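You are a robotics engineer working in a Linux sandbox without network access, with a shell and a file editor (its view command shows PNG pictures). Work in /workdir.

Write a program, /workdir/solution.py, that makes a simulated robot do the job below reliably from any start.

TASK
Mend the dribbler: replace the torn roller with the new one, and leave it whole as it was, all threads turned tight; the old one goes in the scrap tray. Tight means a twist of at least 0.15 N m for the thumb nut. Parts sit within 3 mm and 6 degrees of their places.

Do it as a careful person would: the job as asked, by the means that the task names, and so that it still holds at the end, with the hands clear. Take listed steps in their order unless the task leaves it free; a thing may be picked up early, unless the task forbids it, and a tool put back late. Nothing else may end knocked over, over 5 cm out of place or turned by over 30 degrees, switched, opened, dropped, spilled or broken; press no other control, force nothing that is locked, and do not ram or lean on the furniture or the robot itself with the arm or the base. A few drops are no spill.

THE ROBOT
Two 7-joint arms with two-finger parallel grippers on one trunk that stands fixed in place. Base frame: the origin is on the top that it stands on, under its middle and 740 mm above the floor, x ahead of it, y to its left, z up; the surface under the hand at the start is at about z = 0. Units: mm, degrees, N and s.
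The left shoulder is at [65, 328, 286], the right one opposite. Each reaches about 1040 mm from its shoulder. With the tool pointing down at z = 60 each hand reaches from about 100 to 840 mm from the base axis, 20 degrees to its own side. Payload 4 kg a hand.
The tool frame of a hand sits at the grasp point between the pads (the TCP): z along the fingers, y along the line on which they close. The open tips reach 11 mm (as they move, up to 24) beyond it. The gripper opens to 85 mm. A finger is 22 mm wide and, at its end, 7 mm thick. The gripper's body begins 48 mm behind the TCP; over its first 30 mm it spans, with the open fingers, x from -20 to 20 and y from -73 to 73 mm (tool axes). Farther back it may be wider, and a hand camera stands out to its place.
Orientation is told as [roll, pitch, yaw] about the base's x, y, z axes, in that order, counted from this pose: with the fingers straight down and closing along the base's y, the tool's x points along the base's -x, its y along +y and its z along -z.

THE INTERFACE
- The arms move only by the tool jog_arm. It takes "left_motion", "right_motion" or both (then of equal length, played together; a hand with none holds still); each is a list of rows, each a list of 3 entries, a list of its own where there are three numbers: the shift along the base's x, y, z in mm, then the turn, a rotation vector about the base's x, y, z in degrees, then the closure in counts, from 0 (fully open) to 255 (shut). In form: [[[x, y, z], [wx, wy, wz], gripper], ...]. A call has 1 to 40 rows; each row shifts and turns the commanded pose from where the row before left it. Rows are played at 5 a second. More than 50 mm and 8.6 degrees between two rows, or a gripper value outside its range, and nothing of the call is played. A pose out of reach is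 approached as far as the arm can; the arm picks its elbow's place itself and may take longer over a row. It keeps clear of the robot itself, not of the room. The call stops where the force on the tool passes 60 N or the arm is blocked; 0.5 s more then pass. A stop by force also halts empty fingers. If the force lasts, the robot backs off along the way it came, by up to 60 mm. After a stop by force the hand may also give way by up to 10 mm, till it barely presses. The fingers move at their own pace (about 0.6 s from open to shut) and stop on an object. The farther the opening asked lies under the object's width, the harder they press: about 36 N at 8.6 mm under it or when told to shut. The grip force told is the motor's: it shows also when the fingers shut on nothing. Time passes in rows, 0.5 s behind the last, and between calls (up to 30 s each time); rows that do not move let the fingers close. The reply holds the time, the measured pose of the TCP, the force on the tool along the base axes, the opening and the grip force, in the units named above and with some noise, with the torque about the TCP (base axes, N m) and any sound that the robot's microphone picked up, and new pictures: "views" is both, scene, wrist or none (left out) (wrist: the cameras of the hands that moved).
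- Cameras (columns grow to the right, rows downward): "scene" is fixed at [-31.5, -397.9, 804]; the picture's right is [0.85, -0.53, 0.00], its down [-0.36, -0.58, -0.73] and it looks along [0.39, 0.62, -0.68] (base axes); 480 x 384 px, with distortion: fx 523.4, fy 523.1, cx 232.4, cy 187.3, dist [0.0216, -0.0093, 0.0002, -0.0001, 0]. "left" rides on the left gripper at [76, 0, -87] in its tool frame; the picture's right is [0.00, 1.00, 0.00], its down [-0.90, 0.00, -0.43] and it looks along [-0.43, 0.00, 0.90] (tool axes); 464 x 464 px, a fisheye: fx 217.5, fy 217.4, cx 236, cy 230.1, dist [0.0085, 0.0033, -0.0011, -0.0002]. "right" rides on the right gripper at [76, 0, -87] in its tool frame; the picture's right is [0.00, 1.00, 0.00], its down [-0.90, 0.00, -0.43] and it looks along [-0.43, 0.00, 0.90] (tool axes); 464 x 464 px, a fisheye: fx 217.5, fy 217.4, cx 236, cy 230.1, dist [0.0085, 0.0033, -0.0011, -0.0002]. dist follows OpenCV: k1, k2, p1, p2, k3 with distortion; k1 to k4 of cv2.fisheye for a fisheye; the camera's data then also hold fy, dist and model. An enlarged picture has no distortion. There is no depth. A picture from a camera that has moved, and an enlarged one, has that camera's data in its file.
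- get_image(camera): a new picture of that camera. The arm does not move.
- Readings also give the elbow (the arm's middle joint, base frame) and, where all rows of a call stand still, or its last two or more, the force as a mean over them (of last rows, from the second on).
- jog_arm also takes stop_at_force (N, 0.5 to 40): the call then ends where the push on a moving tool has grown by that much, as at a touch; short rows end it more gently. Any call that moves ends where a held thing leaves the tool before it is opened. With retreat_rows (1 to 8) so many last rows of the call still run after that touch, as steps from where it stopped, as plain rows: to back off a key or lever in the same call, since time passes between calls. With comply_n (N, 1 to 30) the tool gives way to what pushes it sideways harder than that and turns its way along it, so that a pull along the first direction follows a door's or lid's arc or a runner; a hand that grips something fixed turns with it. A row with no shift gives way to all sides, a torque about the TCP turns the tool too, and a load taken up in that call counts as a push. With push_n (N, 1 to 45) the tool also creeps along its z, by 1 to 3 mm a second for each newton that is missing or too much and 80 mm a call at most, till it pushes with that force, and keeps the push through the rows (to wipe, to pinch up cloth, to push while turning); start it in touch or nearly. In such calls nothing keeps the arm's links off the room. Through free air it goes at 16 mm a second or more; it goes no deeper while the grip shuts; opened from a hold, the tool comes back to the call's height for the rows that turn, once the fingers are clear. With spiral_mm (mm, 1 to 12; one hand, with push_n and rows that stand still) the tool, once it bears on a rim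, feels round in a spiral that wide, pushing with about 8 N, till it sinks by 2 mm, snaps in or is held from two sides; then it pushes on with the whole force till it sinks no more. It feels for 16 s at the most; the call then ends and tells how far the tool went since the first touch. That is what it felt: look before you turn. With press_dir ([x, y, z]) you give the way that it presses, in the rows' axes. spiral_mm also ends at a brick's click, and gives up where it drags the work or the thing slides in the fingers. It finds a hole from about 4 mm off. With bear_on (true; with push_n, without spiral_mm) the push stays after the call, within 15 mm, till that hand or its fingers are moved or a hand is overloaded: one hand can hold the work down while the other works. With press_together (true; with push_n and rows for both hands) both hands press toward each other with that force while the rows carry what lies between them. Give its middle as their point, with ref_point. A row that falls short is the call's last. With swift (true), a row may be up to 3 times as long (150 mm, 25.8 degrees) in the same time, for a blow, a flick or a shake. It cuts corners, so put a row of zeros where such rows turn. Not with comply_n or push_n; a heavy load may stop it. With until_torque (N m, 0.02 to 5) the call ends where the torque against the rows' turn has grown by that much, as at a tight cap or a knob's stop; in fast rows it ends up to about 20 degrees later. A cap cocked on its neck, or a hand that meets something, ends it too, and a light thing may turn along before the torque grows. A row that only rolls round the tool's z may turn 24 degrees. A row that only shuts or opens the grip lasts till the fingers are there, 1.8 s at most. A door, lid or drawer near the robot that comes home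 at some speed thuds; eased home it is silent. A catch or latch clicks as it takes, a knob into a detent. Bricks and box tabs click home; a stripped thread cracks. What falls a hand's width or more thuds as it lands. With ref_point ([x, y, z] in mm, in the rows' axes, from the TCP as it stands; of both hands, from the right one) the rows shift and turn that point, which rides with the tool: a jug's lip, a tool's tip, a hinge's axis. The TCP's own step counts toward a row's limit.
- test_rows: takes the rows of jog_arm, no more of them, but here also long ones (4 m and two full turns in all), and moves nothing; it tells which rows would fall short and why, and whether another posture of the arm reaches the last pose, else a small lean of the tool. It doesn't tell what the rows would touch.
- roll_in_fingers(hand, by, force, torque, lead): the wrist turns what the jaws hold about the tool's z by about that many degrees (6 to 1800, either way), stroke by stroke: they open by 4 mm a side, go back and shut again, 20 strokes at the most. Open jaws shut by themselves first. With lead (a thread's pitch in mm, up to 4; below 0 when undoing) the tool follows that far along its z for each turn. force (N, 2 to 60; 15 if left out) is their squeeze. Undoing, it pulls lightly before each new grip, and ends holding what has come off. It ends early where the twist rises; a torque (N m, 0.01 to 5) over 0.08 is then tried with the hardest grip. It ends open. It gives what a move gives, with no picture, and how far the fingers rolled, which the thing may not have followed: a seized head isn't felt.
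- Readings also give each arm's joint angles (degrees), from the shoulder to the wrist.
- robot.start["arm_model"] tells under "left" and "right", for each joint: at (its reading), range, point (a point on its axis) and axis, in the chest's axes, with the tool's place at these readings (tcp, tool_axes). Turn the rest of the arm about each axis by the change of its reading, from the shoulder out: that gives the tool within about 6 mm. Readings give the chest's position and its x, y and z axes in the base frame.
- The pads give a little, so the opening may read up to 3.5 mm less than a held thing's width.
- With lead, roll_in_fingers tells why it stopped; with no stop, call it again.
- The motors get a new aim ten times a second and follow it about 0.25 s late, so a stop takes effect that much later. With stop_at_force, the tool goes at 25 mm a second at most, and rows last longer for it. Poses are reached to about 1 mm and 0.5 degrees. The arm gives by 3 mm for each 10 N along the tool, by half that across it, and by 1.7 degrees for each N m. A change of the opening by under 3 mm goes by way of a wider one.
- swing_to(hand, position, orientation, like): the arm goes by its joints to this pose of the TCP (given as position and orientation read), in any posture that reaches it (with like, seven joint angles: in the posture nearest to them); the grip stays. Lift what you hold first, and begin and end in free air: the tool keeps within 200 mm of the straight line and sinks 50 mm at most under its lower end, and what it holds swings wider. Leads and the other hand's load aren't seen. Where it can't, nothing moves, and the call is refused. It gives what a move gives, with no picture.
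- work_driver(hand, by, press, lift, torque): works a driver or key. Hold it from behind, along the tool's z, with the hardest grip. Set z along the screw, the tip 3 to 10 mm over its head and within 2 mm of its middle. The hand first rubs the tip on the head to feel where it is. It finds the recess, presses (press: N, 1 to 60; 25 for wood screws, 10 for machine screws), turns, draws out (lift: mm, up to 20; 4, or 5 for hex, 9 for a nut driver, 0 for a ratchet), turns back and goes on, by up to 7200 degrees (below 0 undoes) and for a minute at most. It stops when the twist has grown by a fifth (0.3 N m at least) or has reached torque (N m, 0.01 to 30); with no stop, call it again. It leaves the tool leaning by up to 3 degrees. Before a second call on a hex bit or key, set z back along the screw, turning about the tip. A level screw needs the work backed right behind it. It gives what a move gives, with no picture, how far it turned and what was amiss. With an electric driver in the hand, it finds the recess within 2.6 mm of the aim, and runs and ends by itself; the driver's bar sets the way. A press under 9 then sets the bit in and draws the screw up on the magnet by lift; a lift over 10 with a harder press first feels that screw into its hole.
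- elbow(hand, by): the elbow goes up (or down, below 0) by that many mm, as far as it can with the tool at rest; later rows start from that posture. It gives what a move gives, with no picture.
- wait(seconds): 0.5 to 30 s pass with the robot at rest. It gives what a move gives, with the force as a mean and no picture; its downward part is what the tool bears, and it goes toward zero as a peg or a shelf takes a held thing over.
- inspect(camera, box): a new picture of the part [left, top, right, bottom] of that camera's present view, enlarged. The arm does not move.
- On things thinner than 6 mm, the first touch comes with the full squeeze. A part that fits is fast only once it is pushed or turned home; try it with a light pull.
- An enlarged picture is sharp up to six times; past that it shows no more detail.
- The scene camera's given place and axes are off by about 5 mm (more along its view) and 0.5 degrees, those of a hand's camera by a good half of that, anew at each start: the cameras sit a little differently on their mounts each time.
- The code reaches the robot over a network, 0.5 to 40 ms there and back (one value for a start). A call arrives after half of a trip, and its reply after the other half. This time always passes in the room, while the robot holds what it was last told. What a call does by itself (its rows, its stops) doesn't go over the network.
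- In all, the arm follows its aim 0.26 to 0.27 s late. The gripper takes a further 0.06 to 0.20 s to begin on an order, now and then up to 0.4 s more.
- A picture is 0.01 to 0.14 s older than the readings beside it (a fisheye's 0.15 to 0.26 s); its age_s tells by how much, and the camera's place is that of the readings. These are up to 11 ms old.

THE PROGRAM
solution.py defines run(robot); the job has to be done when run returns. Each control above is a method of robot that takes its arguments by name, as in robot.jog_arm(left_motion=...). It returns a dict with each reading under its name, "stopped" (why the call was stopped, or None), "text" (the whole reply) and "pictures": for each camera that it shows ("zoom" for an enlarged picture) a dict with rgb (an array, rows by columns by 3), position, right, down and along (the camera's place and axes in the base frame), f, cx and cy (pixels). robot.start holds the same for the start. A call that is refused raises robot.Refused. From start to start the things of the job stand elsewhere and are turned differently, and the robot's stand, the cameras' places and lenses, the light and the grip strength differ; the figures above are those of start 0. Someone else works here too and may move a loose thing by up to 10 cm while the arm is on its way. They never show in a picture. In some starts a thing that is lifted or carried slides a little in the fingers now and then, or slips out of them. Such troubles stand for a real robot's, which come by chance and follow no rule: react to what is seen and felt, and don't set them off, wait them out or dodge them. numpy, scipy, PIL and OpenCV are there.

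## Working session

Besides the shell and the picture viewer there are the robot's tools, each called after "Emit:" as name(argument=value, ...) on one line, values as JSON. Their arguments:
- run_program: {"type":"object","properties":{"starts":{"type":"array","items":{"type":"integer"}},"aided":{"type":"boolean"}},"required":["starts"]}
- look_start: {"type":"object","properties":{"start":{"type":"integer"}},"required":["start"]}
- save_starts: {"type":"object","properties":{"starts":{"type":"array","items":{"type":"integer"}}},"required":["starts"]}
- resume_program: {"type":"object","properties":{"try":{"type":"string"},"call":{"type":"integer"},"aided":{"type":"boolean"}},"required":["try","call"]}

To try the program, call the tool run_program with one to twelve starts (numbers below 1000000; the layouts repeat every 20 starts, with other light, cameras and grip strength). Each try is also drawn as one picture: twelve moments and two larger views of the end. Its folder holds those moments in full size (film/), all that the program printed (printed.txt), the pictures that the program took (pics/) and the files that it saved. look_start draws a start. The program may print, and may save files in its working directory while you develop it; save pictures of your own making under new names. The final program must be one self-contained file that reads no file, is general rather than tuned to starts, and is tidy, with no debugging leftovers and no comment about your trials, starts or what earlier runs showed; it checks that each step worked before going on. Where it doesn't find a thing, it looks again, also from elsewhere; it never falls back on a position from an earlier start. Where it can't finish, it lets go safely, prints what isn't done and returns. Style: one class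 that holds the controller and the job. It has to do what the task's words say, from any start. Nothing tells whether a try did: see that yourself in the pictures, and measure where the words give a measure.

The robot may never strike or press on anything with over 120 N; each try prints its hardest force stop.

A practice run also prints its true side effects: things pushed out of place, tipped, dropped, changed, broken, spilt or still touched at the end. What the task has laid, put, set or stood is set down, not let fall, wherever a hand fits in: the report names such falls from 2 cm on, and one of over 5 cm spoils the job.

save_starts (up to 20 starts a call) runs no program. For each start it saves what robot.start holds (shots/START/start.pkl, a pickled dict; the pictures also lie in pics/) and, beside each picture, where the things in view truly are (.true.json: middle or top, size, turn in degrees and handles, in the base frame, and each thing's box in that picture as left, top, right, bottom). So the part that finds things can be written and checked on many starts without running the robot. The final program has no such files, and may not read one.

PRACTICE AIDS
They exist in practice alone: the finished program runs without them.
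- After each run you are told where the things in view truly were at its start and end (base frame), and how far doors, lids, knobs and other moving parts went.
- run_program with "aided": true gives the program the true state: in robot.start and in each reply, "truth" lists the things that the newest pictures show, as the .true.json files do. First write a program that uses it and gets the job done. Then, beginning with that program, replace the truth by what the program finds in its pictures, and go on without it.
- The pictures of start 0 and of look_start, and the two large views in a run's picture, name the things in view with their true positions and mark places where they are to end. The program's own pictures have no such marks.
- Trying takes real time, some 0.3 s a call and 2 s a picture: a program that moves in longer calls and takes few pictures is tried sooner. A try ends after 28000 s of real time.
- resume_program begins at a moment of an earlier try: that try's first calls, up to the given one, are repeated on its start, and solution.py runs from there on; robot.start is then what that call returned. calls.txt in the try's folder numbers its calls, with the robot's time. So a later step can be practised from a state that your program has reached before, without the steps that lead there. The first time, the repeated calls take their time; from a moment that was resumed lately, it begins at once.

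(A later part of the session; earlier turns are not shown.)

Emit:
run_program(starts=[5,8,9,10,2,18], aided=true)

```text
start 5: the program ran to its end; ended at 805 s after 422 calls; force stops 0; side effects: none; picture: runs/016_start5/film.png
truly, at the start (base frame, mm): new roller middle [380.0, -40.0, 9.0], turned -10.0 degrees; bearing bridge middle [360.0, 100.0, 58.0], turned -90.0 degrees; thumb nut middle [372.0, 146.0, 62.0], turned -90.0 degrees; thumb nut middle [372.0, 54.0, 62.0], turned -90.0 degrees; torn roller middle [349.0, 100.0, 40.0], turned -90.0 degrees; scrap top [445.0, -135.0, 4.0], turned -90.0 degrees; scrap tray middle [445.0, -135.0, 15.0], turned -90.0 degrees; roller rest middle [300.0, -90.0, 6.0], turned -90.0 degrees; leaflet middle [522.0, 305.0, 133.0], turned -95.0 degrees
truly, at the end (base frame, mm): new roller middle [349.0, 101.0, 40.0], turned -90.0 degrees; bearing bridge middle [360.0, 100.0, 58.0], turned -90.0 degrees; thumb nut middle [372.0, 146.0, 62.0], turned 91.0 degrees; thumb nut middle [372.0, 54.0, 62.0], turned -126.0 degrees; torn roller middle [444.0, -137.0, 13.0], turned -90.0 degrees; scrap top [445.0, -135.0, 4.0], turned -90.0 degrees; leaflet middle [522.0, 305.0, 133.0], turned -95.0 degrees; roller rest middle [300.0, -90.0, 6.0], turned -90.0 degrees; scrap tray middle [445.0, -135.0, 15.0], turned -90.0 degrees
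[231 t=436] Trying again: the thumb nut has moved.
[248 t=458] Trying again: the thumb nut has moved.
[261 t=481] Trying again: the thumb nut has moved.
[420 t=802] The dribbler is mended.
[422 t=805] end

start 8: the program ran to its end; ended at 762 s after 388 calls; force stops 0; side effects: none; picture: runs/016_start8/film.png
truly, at the start (base frame, mm): new roller middle [428.0, 157.0, 9.0], turned -68.0 degrees; bearing bridge middle [360.0, 100.0, 58.0], turned -90.0 degrees; thumb nut middle [372.0, 146.0, 62.0], turned -90.0 degrees; thumb nut middle [372.0, 54.0, 62.0], turned -90.0 degrees; torn roller middle [349.0, 100.0, 40.0], turned -90.0 degrees; scrap top [445.0, -135.0, 4.0], turned -90.0 degrees; roller rest middle [300.0, -90.0, 6.0], turned -90.0 degrees; scrap tray middle [445.0, -135.0, 15.0], turned -90.0 degrees; leaflet middle [625.0, 126.0, 133.0], turned -89.0 degrees
truly, at the end (base frame, mm): new roller middle [349.0, 101.0, 40.0], turned -90.0 degrees; bearing bridge middle [360.0, 100.0, 58.0], turned -90.0 degrees; thumb nut middle [372.0, 146.0, 62.0], turned -124.0 degrees; thumb nut middle [372.0, 54.0, 62.0], turned -104.0 degrees; torn roller middle [447.0, -134.0, 13.0], turned -90.0 degrees; scrap top [445.0, -135.0, 4.0], turned -90.0 degrees; leaflet middle [625.0, 126.0, 133.0], turned -89.0 degrees; roller rest middle [300.0, -90.0, 6.0], turned -90.0 degrees; scrap tray middle [445.0, -135.0, 15.0], turned -90.0 degrees
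[165 t=337] Trying again: the new roller has moved.
[386 t=759] The dribbler is mended.
[388 t=762] end

start 9: the program ran to its end; ended at 755 s after 374 calls; force stops 0; side effects: none; picture: runs/016_start9/film.png
truly, at the start (base frame, mm): new roller middle [207.0, 133.0, 9.0], turned 114.0 degrees; bearing bridge middle [360.0, 100.0, 58.0], turned -90.0 degrees; thumb nut middle [372.0, 146.0, 62.0], turned -90.0 degrees; thumb nut middle [372.0, 54.0, 62.0], turned -90.0 degrees; scrap top [445.0, -135.0, 4.0], turned -90.0 degrees; scrap tray middle [445.0, -135.0, 15.0], turned -90.0 degrees; leaflet middle [535.0, 278.0, 133.0], turned -91.0 degrees; roller rest middle [300.0, -90.0, 6.0], turned -90.0 degrees
truly, at the end (base frame, mm): new roller middle [349.0, 101.0, 40.0], turned -90.0 degrees; bearing bridge middle [360.0, 100.0, 58.0], turned -90.0 degrees; thumb nut middle [372.0, 146.0, 62.0], turned -111.0 degrees; thumb nut middle [372.0, 54.0, 62.0], turned 166.0 degrees; scrap top [445.0, -135.0, 4.0], turned -90.0 degrees; leaflet middle [535.0, 278.0, 133.0], turned -91.0 degrees; roller rest middle [300.0, -90.0, 6.0], turned -90.0 degrees; scrap tray middle [445.0, -135.0, 15.0], turned -90.0 degrees
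[372 t=752] The dribbler is mended.
[374 t=754] end

start 10: the program ran to its end; ended at 751 s after 371 calls; force stops 0; side effects: none; picture: runs/016_start10/film.png
truly, at the start (base frame, mm): new roller middle [320.0, 86.0, 18.0], turned 84.0 degrees; bearing bridge middle [360.0, 100.0, 58.0], turned -90.0 degrees; thumb nut middle [372.0, 146.0, 62.0], turned -90.0 degrees; thumb nut middle [372.0, 54.0, 62.0], turned -90.0 degrees; torn roller middle [349.0, 100.0, 40.0], turned -90.0 degrees; scrap top [445.0, -135.0, 4.0], turned -90.0 degrees; leaflet middle [534.0, 278.0, 133.0], turned -87.0 degrees; roller rest middle [300.0, -90.0, 6.0], turned -90.0 degrees; scrap tray middle [445.0, -135.0, 15.0], turned -90.0 degrees
truly, at the end (base frame, mm): new roller middle [349.0, 100.0, 40.0], turned -90.0 degrees; bearing bridge middle [360.0, 99.0, 58.0], turned -90.0 degrees; thumb nut middle [372.0, 146.0, 62.0], turned -119.0 degrees; thumb nut middle [372.0, 54.0, 62.0], turned -129.0 degrees; torn roller middle [445.0, -133.0, 13.0], turned -90.0 degrees; scrap top [445.0, -135.0, 4.0], turned -90.0 degrees; leaflet middle [534.0, 278.0, 133.0], turned -87.0 degrees; roller rest middle [300.0, -90.0, 6.0], turned -90.0 degrees; scrap tray middle [445.0, -135.0, 15.0], turned -90.0 degrees
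[369 t=749] The dribbler is mended.
[371 t=752] end

start 2: the program ran to its end; ended at 745 s after 369 calls; force stops 0; side effects: none; picture: runs/016_start2/film.png
truly, at the start (base frame, mm): new roller middle [382.0, 10.0, 9.0], turned 153.0 degrees; bearing bridge middle [325.0, -99.0, 58.0], turned -45.0 degrees; thumb nut middle [301.0, -58.0, 62.0], turned -45.0 degrees; thumb nut middle [366.0, -123.0, 62.0], turned -45.0 degrees; torn roller middle [318.0, -107.0, 40.0], turned -45.0 degrees; scrap top [552.0, -205.0, 4.0], turned -45.0 degrees; leaflet middle [424.0, 151.0, 133.0], turned -51.0 degrees; roller rest middle [417.0, -276.0, 6.0], turned -45.0 degrees; scrap tray middle [552.0, -205.0, 15.0], turned -45.0 degrees
truly, at the end (base frame, mm): new roller middle [317.0, -107.0, 40.0], turned -45.0 degrees; bearing bridge middle [325.0, -100.0, 58.0], turned -45.0 degrees; thumb nut middle [301.0, -58.0, 62.0], turned 152.0 degrees; thumb nut middle [366.0, -123.0, 62.0], turned 167.0 degrees; torn roller middle [555.0, -204.0, 13.0], turned -45.0 degrees; scrap top [552.0, -205.0, 4.0], turned -45.0 degrees; leaflet middle [424.0, 151.0, 133.0], turned -51.0 degrees; roller rest middle [417.0, -276.0, 6.0], turned -45.0 degrees; scrap tray middle [552.0, -205.0, 15.0], turned -45.0 degrees
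[367 t=742] The dribbler is mended.
[369 t=745] end

start 18: the program ran to its end; ended at 807 s after 411 calls; force stops 0; side effects: none; picture: runs/016_start18/film.png
truly, at the start (base frame, mm): new roller middle [169.0, -132.0, 9.0], turned 106.0 degrees; bearing bridge middle [360.0, 100.0, 58.0], turned -90.0 degrees; thumb nut middle [372.0, 146.0, 62.0], turned -90.0 degrees; thumb nut middle [372.0, 54.0, 62.0], turned -90.0 degrees; torn roller middle [349.0, 100.0, 40.0], turned -90.0 degrees; scrap top [445.0, -135.0, 4.0], turned -90.0 degrees; leaflet middle [567.0, 242.0, 133.0], turned -97.0 degrees; roller rest middle [300.0, -90.0, 6.0], turned -90.0 degrees; scrap tray middle [445.0, -135.0, 15.0], turned -90.0 degrees
truly, at the end (base frame, mm): new roller middle [349.0, 101.0, 40.0], turned -90.0 degrees; bearing bridge middle [361.0, 100.0, 58.0], turned -90.0 degrees; thumb nut middle [372.0, 146.0, 62.0], turned -122.0 degrees; thumb nut middle [372.0, 54.0, 62.0], turned -125.0 degrees; torn roller middle [446.0, -137.0, 13.0], turned -90.0 degrees; scrap top [445.0, -135.0, 4.0], turned -90.0 degrees; leaflet middle [567.0, 242.0, 133.0], turned -97.0 degrees; roller rest middle [300.0, -90.0, 6.0], turned -90.0 degrees; scrap tray middle [445.0, -135.0, 15.0], turned -90.0 degrees
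[168 t=347] Trying again: the new roller has moved.
[195 t=393] Trying again: the new roller had strayed out of reach.
[409 t=804] The dribbler is mended.
[411 t=807] end
```

```bash
cd /workdir && awk '/#219 /,/#275 /' runs/016_start5/log.txt | cut -c1-200 | head -150
```

```text
      #219 get_image {'camera': 'right'}
     > spot_part . thumb nut [371.99  54.    55.  ] [0.   0.   0.03]
      = [458.08   7.93   0.  ] [  0.   0. 180.]
     > change_to right
     = [458.08   7.93   0.  ] [  0.   0. 180.]
    > plan_grasp thumb nut [458.08   7.93   0.  ] [  0.   0. 180.] None
     = [458.08   7.93  27.5 ] [ 0.  0. -0.] 36
    > pick_up thumb nut [458.08   7.93   0.  ] [  0.   0. 180.] None
     > plan_grasp thumb nut [458.08   7.93   0.  ] [  0.   0. 180.] None
      = [458.08   7.93  27.5 ] [ 0.  0. -0.] 36
     > locate thumb nut . [458.08   7.93 107.5 ] [ 0.  0. -0.]
      #220 426 4r  [454.9, 60.2, 226.9] [-0.1, 0.0, 0.0] F [0.1, 0.4, -0.3] M [0.02, -0.02, 0.03] w 36.1 j7 124.6 ez 613 
      #221 427 2r  [458.8, 62.8, 226.5] [-0.1, -0.1, 0.0] F [0.0, 0.4, -0.5] M [0.02, -0.01, 0.03] w 36.1 j7 124.7 ez 609 
      #222 428 2r  [458.6, 62.7, 226.4] [-0.1, -0.1, 0.1] F [-0.16, 0.05, -0.09] M [0.01, 0.03, 0.0] w 36.1 j7 124.7 ez 609 
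      #223 inspect {'camera': 'right', 'box': [149, 136, 239, 226]}
      #224 430 3r  [461.1, 6.8, 225.3] [0.0, -0.1, 0.0] F [0.1, 0.6, 0.3] M [0.01, -0.03, 0.0] w 36.1 j7 128.5 ez 632 
      #225 430 2r  [461.0, 7.0, 225.0] [-0.1, -0.1, 0.0] F [0.15, 0.09, 0.0] M [0.02, 0.02, 0.0] w 36.1 j7 128.4 ez 632 
      #226 inspect {'camera': 'right', 'box': [196, 134, 286, 224]}
         fit [  4.06   0.8    3.08  -3.52 -13.53  -4.23] 0.94
         fit [ -2.8    0.73   3.08  -5.4  -13.58   8.78] 0.95
         fit [ 11.24   0.69   3.24  -6.16 -13.77  12.29] 0.96
      = [462.32   8.62   3.24] [   7.73   12.96 -166.76]
         TRUTH thumb nut [249.0, 130.0, 7.0] 156.0 0
         TRUTH thumb nut [460.0, 10.0, 7.0] -84.0 0
     > plan_grasp thumb nut [462.32   8.62   3.24] [   7.73   12.96 -166.76] None
      = [455.53  10.82  29.8 ] [ -7.73 -12.96  13.24] 36
     #227 432 4r  [440.7, 17.4, 145.9] [-7.6, -12.7, 13.4] F [0.4, 0.3, -1.1] M [0.01, -0.03, 0.02] w 36.1 j7 118.6 ez 632 
     #228 434 4r  [446.5, 18.5, 70.0] [-7.6, -12.7, 13.4] F [-0.8, -0.6, 0.6] M [-0.01, 0.01, -0.01] w 36.1 j7 113.9 ez 600 
     #229 435 2r  [446.3, 13.3, 70.8] [-7.9, -13.3, 13.0] F [0.2, 0.2, -0.3] M [0.0, 0.05, -0.01] w 36.1 j7 112.8 ez 603 
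     #230 436 2r  [446.2, 13.4, 69.9] [-7.9, -13.2, 13.0] F [0.29, 0.23, 0.04] M [-0.01, 0.0, -0.07] w 36.1 j7 112.8 ez 603 
     #231 inspect {'camera': 'right', 'box': [192, 188, 282, 278]}
        fit [-2.54  0.36 -0.    0.    0.    7.72] 0.47
 !! Trying again: the thumb nut has moved.
 > change_to right
 > screw_on .
  > put_nut_on .
   > fetch thumb nut [371.99  54.    55.  ] [0.   0.   0.03] None
    > find thumb nut [371.99  54.    55.  ] [0.   0.   0.03]
     > survey 40 -50 0
      #232 437 4r  [444.5, 14.4, 138.5] [-7.8, -13.2, 13.0] F [0.4, -0.1, 0.0] M [-0.01, -0.02, 0.0] w 36.1 j7 118.1 ez 628 
      #233 439 6r  [401.2, 49.5, 325.6] [-0.1, -0.4, 0.1] F [-0.3, -0.3, 0.6] M [0.02, 0.01, -0.01] w 85.0 j7 122.4 ez 652 
      #234 440 2r  [400.0, 50.2, 330.4] [-0.1, 0.3, 0.1] F [-0.9, -0.1, 0.1] M [-0.01, 0.0, 0.01] w 85.0 j7 122.7 ez 649 
      #235 get_image {'camera': 'right'}
     > spot_part . thumb nut [371.99  54.    55.  ] [0.   0.   0.03]
      = [459.07   8.91   0.  ] [ 0.  0. 90.]
     > change_to right
     = [459.07   8.91   0.  ] [ 0.  0. 90.]
    > plan_grasp thumb nut [459.07   8.91   0.  ] [ 0.  0. 90.] None
     = [459.07   8.91  27.5 ] [ 0.  0. -0.] 36
    > pick_up thumb nut [459.07   8.91   0.  ] [ 0.  0. 90.] None
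     > plan_grasp thumb nut [459.07   8.91   0.  ] [ 0.  0. 90.] None
      = [459.07   8.91  27.5 ] [ 0.  0. -0.] 36
     > locate thumb nut . [459.07   8.91 107.5 ] [ 0.  0. -0.]
      #236 442 4r  [459.4, 58.1, 231.0] [-0.1, 0.3, -0.3] F [-0.2, 0.0, -0.8] M [0.01, 0.04, 0.0] w 35.5 j7 124.8 ez 612 
      #237 443 2r  [458.5, 65.6, 228.4] [0.3, -0.1, 0.2] F [-0.5, -0.1, 0.4] M [0.01, 0.0, -0.01] w 35.5 j7 124.6 ez 610 
      #238 444 2r  [458.6, 65.5, 228.5] [0.3, -0.1, 0.2] F [-0.08, 0.06, -0.08] M [-0.04, 0.02, 0.01] w 35.5 j7 124.6 ez 610 
      #239 inspect {'camera': 'right', 'box': [147, 136, 237, 226]}
      #240 446 3r  [459.3, 11.4, 230.8] [0.2, -0.2, 0.1] F [0.0, -0.3, 0.2] M [0.01, 0.03, 0.01] w 35.5 j7 128.9 ez 633 
      #241 446 2r  [459.3, 11.7, 230.6] [0.1, -0.2, 0.1] F [0.05, -0.16, 0.38] M [0.01, 0.02, 0.0] w 35.5 j7 128.8 ez 631 
      #242 inspect {'camera': 'right', 'box': [192, 135, 282, 225]}
         fit [  3.26  -0.36   1.38  -3.88 -12.32  -2.51] 0.95
         fit [  3.62   6.49   1.53  -4.92 -14.11  -1.09] 0.96
         fit [  3.57  -7.53   1.47  -4.81 -13.91  -1.97] 0.95
      = [462.69   8.4    1.53] [-14.19   4.74  88.31]
         TRUTH thumb nut [249.0, 130.0, 7.0] 156.0 0
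         TRUTH thumb nut [460.0, 10.0, 7.0] -84.0 0
     > plan_grasp thumb nut [462.69   8.4    1.53] [-14.19   4.74  88.31] None
      = [456.02  10.8   28.1 ] [ -3.    14.64 148.52] 36
     #243 453 28r  [440.3, 21.5, 149.7] [-3.0, 14.7, 148.5] F [0.5, -0.7, -0.1] M [-0.04, 0.0, -0.02] w 35.5 j7 -67.9 ez 617 
     #244 454 2r  [438.3, 16.6, 151.9] [-3.0, 14.6, 148.6] F [-0.7, 0.0, 0.2] M [0.0, 0.0, -0.01] w 35.5 j7 -67.7 ez 622 
     #245 456 0r {'hand': 'right', 'by': 300} [438.5, 16.7, 152.1] [-3.0, 14.7, 148.6] F [-0.6, 0.3, 0.0] M [0.0, 0.01, -0.03] w 35.5 j7 -83.6 ez 636 
        >> right hand out of reach, approached as far as the arm can: row 1
     #246 457 4r  [444.6, 13.3, 67.0] [-2.9, 14.7, 148.6] F [-0.6, -0.4, 1.2] M [0.01, -0.03, 0.03] w 35.5 j7 -84.5 ez 600 
     #247 458 2r  [444.8, 13.3, 67.4] [-3.0, 14.7, 148.6] F [0.23, -0.04, -0.04] M [0.01, -0.04, 0.01] w 35.5 j7 -84.4 ez 600 
     #248 inspect {'camera': 'right', 'box': [188, 188, 278, 278]}
        fit [-0.32  1.57  0.    0.    0.   26.85] 0.4
 !! Trying again: the thumb nut has moved.
 > change_to right
 > screw_on .
  > put_nut_on .
   > fetch thumb nut [371.99  54.    55.  ] [0.   0.   0.03] None
    > find thumb nut [371.99  54.    55.  ] [0.   0.   0.03]
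     > survey 40 -50 0
      #249 460 4r  [445.3, 12.9, 138.9] [-3.0, 14.6, 148.6] F [0.2, -0.2, 0.3] M [-0.03, -0.01, -0.01] w 35.5 j7 -82.7 ez 632 
      #250 466 28r  [401.1, 49.1, 332.8] [0.0, -0.2, 0.2] F [0.0, 0.6, 0.8] M [-0.03, 0.0, 0.01] w 85.2 j7 114.7 ez 635 
      #251 get_image {'camera': 'right'}
     > spot_part . thumb nut [371.99  54.    55.  ] [0.   0.   0.03]
      = [460.07   8.88   0.  ] [0. 0. 0.]
     > change_to right
     = [460.07   8.88   0.  ] [0. 0. 0.]
    > plan_grasp thumb nut [460.07   8.88   0.  ] [0. 0. 0.] None
     = [460.07   8.88  27.5 ] [0. 0. 0.] 36
    > pick_up thumb nut [460.07   8.88   0.  ] [0. 0. 0.] None
     > plan_grasp thumb nut [460.07   8.88   0.  ] [0. 0. 0.] None
      = [460.07   8.88  27.5 ] [0. 0. 0.] 36
     > locate thumb nut . [460.07   8.88 107.5 ] [0. 0. 0.]
      #252 468 4r  [461.9, 63.7, 232.6] [-0.2, 0.0, 0.1] F [-0.3, 0.4, 0.1] M [0.03, 0.02, 0.01] w 36.0 j7 116.7 ez 591 
      #253 469 2r  [461.7, 63.5, 233.0] [-0.2, -0.1, 0.1] F [-0.32, 0.02, -0.04] M [-0.01, 0.01, -0.01] w 36.0 j7 116.7 ez 591 
      #254 inspect {'camera': 'right', 'box': [151, 134, 241, 224]}
      #255 471 3r  [461.0, 9.5, 232.8] [-0.1, -0.1, 0.1] F [-1.0, 0.0, -0.5] M [-0.02, -0.03, -0.02] w 36.0 j7 119.3 ez 612 
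      #256 472 2r  [461.0, 9.8, 232.4] [-0.2, -0.1, 0.1] F [0.14, -0.34, 0.03] M [0.02, -0.02, -0.01] w 36.0 j7 119.2 ez 611 
      #257 inspect {'camera': 'right', 'box': [194, 134, 284, 224]}
         fit [  2.46  -0.71   0.8   -4.9  -12.74  -1.55] 0.98
         fit [  9.45  -0.72   0.82  -7.28 -11.58  19.48] 0.98
         fit [ -4.67  -0.65   0.77  -6.86 -11.06  19.85] 0.97
      = [462.53   8.17   0.8 ] [ -4.81 -12.79  -1.02]
         TRUTH thumb nut [249.0, 130.0, 7.0] 156.0 0
         TRUTH thumb nut [460.0, 10.0, 7.0] -84.0 0
     > plan_grasp thumb nut [462.53   8.17   0.8 ] [ -4.81 -12.79  -1.02] None
      = [456.51  10.59  27.52] [ -2.35  13.45 148.16] 30
     #258 478 28r  [439.6, 16.2, 158.2] [-2.2, 13.2, 148.3] F [0.0, 0.0, -0.5] M [-0.02, -0.03, -0.02] w 30.1 j7 -80.7 ez 634 
     #259 480 4r  [444.7, 12.6, 67.2] [-2.2, 13.2, 148.3] F [-0.1, -0.8, 0.9] M [0.0, -0.01, -0.02] w 30.1 j7 -81.2 ez 596 
     #260 481 2r  [444.7, 12.7, 67.6] [-2.2, 13.2, 148.3] F [0.09, -0.1, 0.13] M [0.02, 0.02, 0.0] w 30.1 j7 -81.2 ez 598 
     #261 inspect {'camera': 'right', 'box': [187, 186, 277, 276]}
        fit [-0.73  1.82  0.    0.   -0.   25.92] 0.38
 !! Trying again: the thumb nut has moved.
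 > change_to right
 > screw_on .
  > put_nut_on .
   > fetch thumb nut [371.99  54.    55.  ] [0.   0.   0.03] None
    > find thumb nut [371.99  54.    55.  ] [0.   0.   0.03]
     > survey 40 -50 0
      #262 483 5r  [448.3, 13.3, 144.4] [-2.2, 13.2, 148.3] F [-0.1, 1.0, 0.2] M [0.01, 0.01, 0.03] w 30.1 j7 -79.7 ez 630 
      #263 489 28r  [402.0, 48.3, 329.2] [0.1, 0.0, 0.3] F [0.2, -0.2, 0.3] M [0.0, -0.03, -0.01] w 85.2 j7 115.9 ez 639 
      #264 get_image {'camera': 'right'}
     > spot_part . thumb nut [371.99  54.    55.  ] [0.   0.   0.03]
      = [458.12   7.89   0.  ] [  0.   0. 180.]
     > change_to right
     = [458.12   7.89   0.  ] [  0.   0. 180.]
    > plan_grasp thumb nut [458.12   7.89   0.  ] [  0.   0. 180.] None
     = [458.12   7.89  27.5 ] [ 0.  0. -0.] 36
    > pick_up thumb nut [458.12   7.89   0.  ] [  0.   0. 180.] None
     > plan_grasp thumb nut [458.12   7.89   0.  ] [  0.   0. 180.] None
      = [458.12   7.89  27.5 ] [ 0.  0. -0.] 36
     > locate thumb nut . [458.12   7.89 107.5 ] [ 0.  0. -0.]
      #265 491 4r  [458.6, 64.0, 224.1] [0.0, 0.0, 0.2] F [-0.5, 0.8, 0.9] M [-0.02, -0.02, 0.0] w 35.6 j7 117.2 ez 594 
      #266 492 2r  [458.5, 61.9, 229.6] [0.1, 0.0, -0.3] F [0.2, 0.2, 0.3] M [-0.01, 0.0, 0.01] w 35.6 j7 117.0 ez 594 
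      #267 493 2r  [458.4, 61.9, 229.3] [0.0, 0.0, -0.3] F [0.06, -0.05, -0.31] M [-0.04, 0.01, -0.01] w 35.6 j7 117.0 ez 594 
      #268 inspect {'camera': 'right', 'box': [150, 136, 240, 226]}
      #269 494 3r  [458.5, 6.4, 231.1] [0.1, -0.1, -0.3] F [-0.1, 0.7, -0.3] M [-0.01, -0.01, -0.01] w 35.6 j7 120.0 ez 616 
      #270 495 2r  [458.6, 6.4, 231.1] [0.0, 0.0, -0.3] F [0.06, -0.38, -0.19] M [0.0, 0.0, 0.03] w 35.6 j7 120.0 ez 616 
      #271 inspect {'camera': 'right', 'box': [196, 135, 286, 225]}
         fit [  4.24   0.52   2.08  -3.28 -13.79  -7.81] 0.95
         fit [ -2.8    0.55   2.04  -5.75 -12.68  14.52] 0.96
         fit [ 11.35   0.48   2.28  -7.31 -13.01  23.22] 0.98
      = [462.47   8.36   2.28] [   9.85   11.13 -155.69]
         TRUTH thumb nut [249.0, 130.0, 7.0] 156.0 0
         TRUTH thumb nut [460.0, 10.0, 7.0] -84.0 0
     > plan_grasp thumb nut [462.47   8.36   2.28] [   9.85   11.13 -155.69] None
      = [455.76  10.5   28.86] [ -2.89 -14.55  -6.28] 30
```

```bash
cd /workdir && awk '/#166 /,/#222 /' runs/016_start18/log.txt | grep -v "fit \[" | cut -c1-190 | head -120
```

```text
    #166 346 2r  [175.0, -129.3, 69.9] [8.1, -0.5, 106.5] F [0.0, -0.3, -0.8] M [-0.04, 0.02, -0.06] w 32.0 j7 -89.3 ez 667 
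    #167 347 2r  [175.1, -129.2, 69.9] [8.1, -0.5, 106.5] F [-0.11, 0.12, -0.11] M [0.0, 0.01, 0.03] w 32.0 j7 -89.3 ez 667 
    #168 inspect {'camera': 'right', 'box': [155, 149, 319, 314]}
 !! Trying again: the new roller has moved.
 > change_to right
 > seat_new_roller
  > fetch new roller [349.01  99.94  40.  ] [  0.     0.   -90.11] [349.01  99.94  40.  ] [  0.     0.   -90.11]
   > find new roller [349.01  99.94  40.  ] [  0.     0.   -90.11]
    > survey 40 -50 0
     #169 349 3r  [176.6, -130.3, 115.9] [8.1, -0.5, 106.5] F [0.1, -0.2, -0.3] M [0.04, 0.04, -0.02] w 32.0 j7 -101.0 ez 692 
     #170 356 33r  [402.0, 47.5, 331.4] [0.2, 0.1, -0.4] F [0.2, -0.6, 0.1] M [0.01, 0.03, 0.0] w 85.2 j7 130.8 ez 657 
     #171 get_image {'camera': 'right'}
    > spot_part . new roller [349.01  99.94  40.  ] [  0.     0.   -90.11]
     = [ 147.02 -188.74    9.  ] [ 0.    0.   74.74]
    > change_to right
    = [ 147.02 -188.74    9.  ] [ 0.    0.   74.74]
   > plan_grasp new roller [ 147.02 -188.74    9.  ] [ 0.    0.   74.74] [349.01  99.94  40.  ] [  0.     0.   -90.11]
    = [ 149.64 -189.46   28.31] [ 8.    0.   74.74] 32
   > change_to left
    > stand_aside
     #172 358 3r  [401.6, 48.1, 401.0] [0.2, 0.1, -0.5] F [0.4, 1.5, -0.4] M [-0.02, -0.01, 0.01] w 85.2 j7 130.6 ez 656 
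     #173 363 18r  [276.3, -355.0, 398.7] [-0.2, 0.2, -52.9] F [0.0, 0.2, 0.3] M [0.01, -0.02, -0.01] w 85.2 j7 124.6 ez 694 
   > pick_up new roller [ 147.02 -188.74    9.  ] [ 0.    0.   74.74]
    > look_down_on new roller [ 147.02 -188.74    9.  ] [ 0.    0.   74.74]
     #174 367 16r  [150.0, -191.3, 299.5] [-0.1, 0.0, 99.9] F [0.6, 0.6, 0.3] M [0.0, -0.01, -0.01] w 85.0 j7 14.2 ez 635 
     #175 get_image {'camera': 'left'}
     > spot_part . new roller [ 147.02 -188.74    9.  ] [ 0.    0.   74.74]
      = [ 149.26 -189.49    9.  ] [ 0.    0.   74.05]
     = [ 149.26 -189.49    9.  ] [ 0.    0.   74.05]
    > plan_grasp new roller [ 149.26 -189.49    9.  ] [ 0.    0.   74.05] None
     = [ 149.26 -189.49   26.  ] [ 0.    0.   74.05] 32
    > locate new roller . [ 149.26 -189.49  106.  ] [ 0.    0.   74.05]
     #176 370 6r  [200.7, -203.9, 103.8] [-0.1, -0.1, 74.0] F [0.0, -0.3, -0.1] M [0.01, 0.02, -0.02] w 31.4 j7 51.2 ez 574 
     #177 371 2r  [200.7, -203.9, 104.0] [-0.2, -0.1, 74.1] F [-0.26, -0.24, 0.15] M [-0.02, 0.03, -0.01] w 31.4 j7 51.1 ez 574 
     #178 inspect {'camera': 'left', 'box': [217, 140, 397, 321]}
     #179 372 3r  [147.6, -190.1, 105.1] [-0.1, 0.1, 74.1] F [-0.4, -0.4, -0.9] M [0.01, 0.02, 0.03] w 31.4 j7 47.8 ez 583 
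     #180 373 2r  [147.9, -190.0, 104.7] [0.0, 0.0, 74.1] F [0.42, 0.2, 0.13] M [0.0, -0.03, -0.03] w 31.4 j7 47.8 ez 586 
     #181 inspect {'camera': 'left', 'box': [133, 140, 315, 322]}
     = [ 145.93 -190.58   12.19] [ 0.    0.01 74.82]
        TRUTH new roller [147.0, -186.0, 9.0] 75.0 84
    > plan_grasp new roller [ 145.93 -190.58   12.19] [ 0.    0.01 74.82] None
     = [ 145.93 -190.58   29.19] [ 0.    0.01 74.82] 32
    #182 376 2r  [145.1, -190.2, 98.4] [0.0, 0.1, 74.9] F [-0.4, -0.1, -0.3] M [0.02, 0.0, -0.01] w 31.4 j7 47.2 ez 583 
    #183 376 2r  [144.8, -190.6, 71.1] [0.0, 0.1, 74.9] F [-0.1, -0.3, 0.3] M [0.0, 0.01, 0.03] w 31.4 j7 47.6 ez 572 
    #184 378 2r  [144.9, -190.6, 71.3] [0.0, 0.1, 74.9] F [-0.13, 0.13, -0.21] M [-0.01, -0.02, -0.02] w 31.4 j7 47.6 ez 573 
    #185 inspect {'camera': 'left', 'box': [153, 152, 312, 311]}
    > take new roller [ 145.93 -190.58   12.19] [ 0.    0.01 74.82] [ 145.93 -190.58   29.19] [ 0.    0.01 74.82]
     #186 380 9r {'stop_at_force': 4} [146.3, -190.2, 30.3] [0.0, 0.1, 74.9] F [-0.1, -0.2, 0.7] M [0.03, -0.03, -0.05] w 31.4 j7 49.8 ez 550 
     #187 381 1r  [146.3, -190.2, 30.4] [0.0, 0.1, 74.9] F [0.15, 0.01, -0.19] M [-0.02, 0.02, 0.02] w 18.1 j7 49.8 ez 548 
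     #188 383 5r {'stop_at_force': 15} [145.8, -189.7, 54.6] [0.0, 0.1, 74.9] F [0.3, -0.7, 0.0] M [0.01, 0.04, -0.01] w 18.1 j7 49.1 ez 563 
   > park
    > free_place
     = [190.12 -19.56  27.21] [ 0.    0.09 74.82]
    > carry [190.12 -19.56  27.21] [ 0.    0.09 74.82]
     #189 387 13r  [189.6, -21.2, 62.7] [0.0, 0.1, 74.9] F [-0.3, -0.4, -0.1] M [-0.01, 0.01, 0.02] w 18.1 j7 67.1 ez 634 
    #190 388 2r  [189.6, -21.3, 62.5] [0.0, 0.1, 74.9] F [0.41, 0.09, -0.59] M [0.0, 0.02, -0.02] w 18.1 j7 67.1 ez 634 
    #191 inspect {'camera': 'left', 'box': [171, 169, 298, 296]}
    > lay [190.12 -19.56  27.21] [ 0.    0.09 74.82]
     #192 389 2r  [189.8, -20.2, 44.2] [0.0, 0.1, 74.9] F [0.0, -0.3, 0.4] M [0.03, 0.0, -0.02] w 18.1 j7 69.3 ez 624 
     #193 391 12r {'stop_at_force': 3.0} [191.3, -18.4, 30.3] [0.0, 0.1, 74.9] F [-0.5, -0.3, 0.3] M [-0.01, -0.01, -0.01] w 17.6 j7 71.3 ez 618 stopped in row 9 (left hand): the force on th
     #194 392 1r  [191.3, -18.4, 30.2] [0.0, 0.1, 74.9] F [-0.13, 0.17, 0.29] M [0.0, -0.01, -0.01] w 31.7 j7 71.4 ez 618 
     #195 393 4r  [191.6, -18.1, 75.5] [0.0, 0.1, 74.9] F [-0.6, -0.5, 0.8] M [0.0, -0.03, 0.0] w 31.7 j7 67.0 ez 641 
 !! Trying again: the new roller had strayed out of reach.
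 > change_to right
  > stand_aside
   #196 396 11r  [192.0, -19.3, 400.1] [-0.1, 0.2, 74.9] F [-0.6, -0.1, 0.0] M [-0.04, -0.01, 0.0] w 31.7 j7 47.1 ez 695 
   #197 401 21r  [229.5, 459.0, 398.0] [0.0, 0.1, 179.9] F [-0.5, 0.6, 0.9] M [-0.02, 0.0, -0.01] w 31.7 j7 -21.2 ez 611 
   #198 404 0r {'hand': 'left', 'by': 300} [230.0, 458.7, 397.9] [-0.1, 0.1, 179.9] F [-0.3, -0.1, 0.6] M [0.01, 0.0, 0.0] w 31.7 j7 23.4 ez 688 
      >> left hand out of reach, approached as far as the arm can: row 1
 > seat_new_roller
  > fetch new roller [349.01  99.94  40.  ] [  0.     0.   -90.11] [349.01  99.94  40.  ] [  0.     0.   -90.11]
   > find new roller [349.01  99.94  40.  ] [  0.     0.   -90.11]
    > survey 40 -50 0
     #199 407 11r  [401.8, 52.3, 328.7] [-0.3, 0.2, -0.2] F [-0.1, 0.1, -1.3] M [-0.01, 0.04, 0.0] w 85.2 j7 130.3 ez 655 
     #200 get_image {'camera': 'right'}
    > spot_part . new roller [349.01  99.94  40.  ] [  0.     0.   -90.11]
     = [197.07 -15.57   9.  ] [ 0.    0.   80.54]
    > change_to right
    = [197.07 -15.57   9.  ] [ 0.    0.   80.54]
   > plan_grasp new roller [197.07 -15.57   9.  ] [ 0.    0.   80.54] [349.01  99.94  40.  ] [  0.     0.   -90.11]
    = [200.85   7.12  26.  ] [  0.     0.   -99.46] 32
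   > pick_up new roller [197.07 -15.57   9.  ] [ 0.    0.   80.54] [349.01  99.94  40.  ] [  0.     0.   -90.11]
    > plan_grasp new roller [197.07 -15.57   9.  ] [ 0.    0.   80.54] [349.01  99.94  40.  ] [  0.     0.   -90.11]
     = [198.22  -8.67  26.  ] [  0.     0.   -99.46] 32
    > locate new roller . [198.22  -8.67 106.  ] [  0.     0.   -99.46]
     #201 413 14r  [251.8, -18.2, 116.5] [0.0, 0.1, -99.7] F [0.0, 0.8, -1.0] M [-0.01, -0.02, 0.0] w 32.1 j7 31.5 ez 666 
     #202 414 2r  [252.0, -17.9, 116.8] [0.0, 0.2, -99.6] F [-0.11, -0.17, 0.1] M [0.01, 0.03, 0.02] w 32.1 j7 31.6 ez 670 
     #203 inspect {'camera': 'right', 'box': [93, 145, 268, 320]}
     #204 415 3r  [197.7, -8.2, 107.9] [0.1, 0.1, -99.6] F [-0.1, 0.3, 0.3] M [-0.02, -0.01, 0.01] w 32.1 j7 22.8 ez 675 
     #205 416 2r  [198.0, -8.0, 108.1] [0.0, 0.2, -99.6] F [0.25, -0.14, -0.1] M [0.02, 0.02, -0.01] w 32.1 j7 22.9 ez 675 
     #206 inspect {'camera': 'right', 'box': [167, 147, 350, 330]}
     = [192.14 -13.64   9.36] [ 0.   -0.19 74.59]
        TRUTH new roller [192.0, -14.0, 9.0] 75.0 81
    > plan_grasp new roller [192.14 -13.64   9.36] [ 0.   -0.19 74.59] [349.01  99.94  40.  ] [  0.     0.   -90.11]
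     = [192.12 -13.69  26.36] [   0.      0.19 -105.41] 32
    #207 419 2r  [191.8, -13.6, 98.6] [0.0, 0.1, -105.2] F [-0.9, 0.5, 0.3] M [0.0, -0.01, 0.01] w 32.1 j7 18.2 ez 671 
    #208 420 2r  [190.4, -14.2, 69.6] [0.0, 0.0, -105.2] F [0.1, -0.2, -0.2] M [0.0, 0.0, -0.03] w 32.1 j7 21.2 ez 660 
    #209 421 2r  [190.5, -14.0, 69.8] [0.0, 0.1, -105.2] F [-0.13, -0.16, 0.26] M [-0.01, 0.03, -0.01] w 32.1 j7 21.2 ez 660 
    #210 inspect {'camera': 'right', 'box': [159, 150, 323, 314]}
    > take new roller [192.14 -13.64   9.36] [ 0.   -0.19 74.59] [192.12 -13.69  26.36] [   0.      0.19 -105.41]
     #211 424 9r {'stop_at_force': 4} [191.3, -12.9, 25.1] [0.0, 0.0, -105.2] F [-0.2, -0.8, 0.7] M [0.01, 0.0, 0.01] w 32.1 j7 23.5 ez 630 
     #212 425 1r  [191.3, -12.8, 25.3] [0.0, 0.1, -105.2] F [0.22, 0.11, 0.45] M [0.05, 0.0, 0.01] w 17.5 j7 23.5 ez 630 
     #213 426 5r {'stop_at_force': 15} [190.7, -13.3, 49.9] [0.0, 0.1, -105.2] F [-0.5, 0.6, -0.2] M [-0.02, 0.03, 0.0] w 17.5 j7 21.9 ez 645 
  > bring_over [349.01  99.94  40.  ] [  0.     0.   -90.11] 15
   > carry [349.01  99.3   55.94] [-0.   -0.09 90.1 ]
    #214 432 24r  [348.0, 99.6, 79.8] [0.3, -0.2, 90.5] F [-1.1, 0.2, -0.1] M [0.05, 0.0, 0.0] w 17.5 j7 -107.6 ez 535 
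   > measure_load
    #215 433 2r  [347.9, 99.7, 80.0] [0.3, -0.2, 90.5] F [-0.2, -0.24, -0.09] M [-0.01, 0.0, -0.01] w 17.5 j7 -107.6 ez 535 
    #216 inspect {'camera': 'right', 'box': [143, 165, 337, 359]}
    held [-0.88  0.26 16.28] [   0.      0.54 -179.97] world [347.55 100.63  63.72] [ -0.3    0.74 -89.53]
       TRUTH new roller [348.0, 101.0, 64.0] -89.0 80
   #217 434 2r  [349.4, 100.1, 69.6] [0.0, 0.2, 90.0] F [-1.0, 0.1, -1.0] M [0.01, 0.03, 0.01] w 17.5 j7 -108.0 ez 528 
   = [349.27  99.21  56.29] [-0.    0.54 89.92]
  #218 436 12r {'stop_at_force': 3.0} [350.7, 99.6, 66.0] [0.0, 0.7, 90.0] F [0.2, -0.6, 0.0] M [0.0, 0.03, 0.02] w 17.5 j7 -108.3 ez 527 stopped in row 6 (right hand): the force on the tool
  #219 443 35r {'push_n': 3} [349.6, 99.8, 56.5] [0.0, 0.5, 90.0] F [-0.9, -1.2, 3.5] M [0.08, 0.03, -0.02] w 17.5 j7 -107.8 ez 521 
  #220 445 2r {'stop_at_force': 3.0} [349.6, 99.7, 56.2] [-0.1, 0.2, 90.0] F [-0.3, 0.0, 0.1] M [0.0, 0.01, 0.01] w 17.5 j7 -107.4 ez 523 stopped in row 2 (right hand): the force on the tool
  #221 446 1r  [349.7, 99.6, 56.1] [0.0, 0.5, 89.9] F [0.0, -0.17, 0.24] M [-0.01, 0.0, -0.03] w 32.3 j7 -107.8 ez 523 
  > check_seated new roller [349.01  99.94  40.  ] [  0.     0.   -90.11]
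   #222 447 3r  [349.8, 99.6, 87.0] [0.0, 0.5, 90.0] F [0.2, 0.1, 0.6] M [0.0, 0.01, 0.02] w 32.3 j7 -109.6 ez 537 
```

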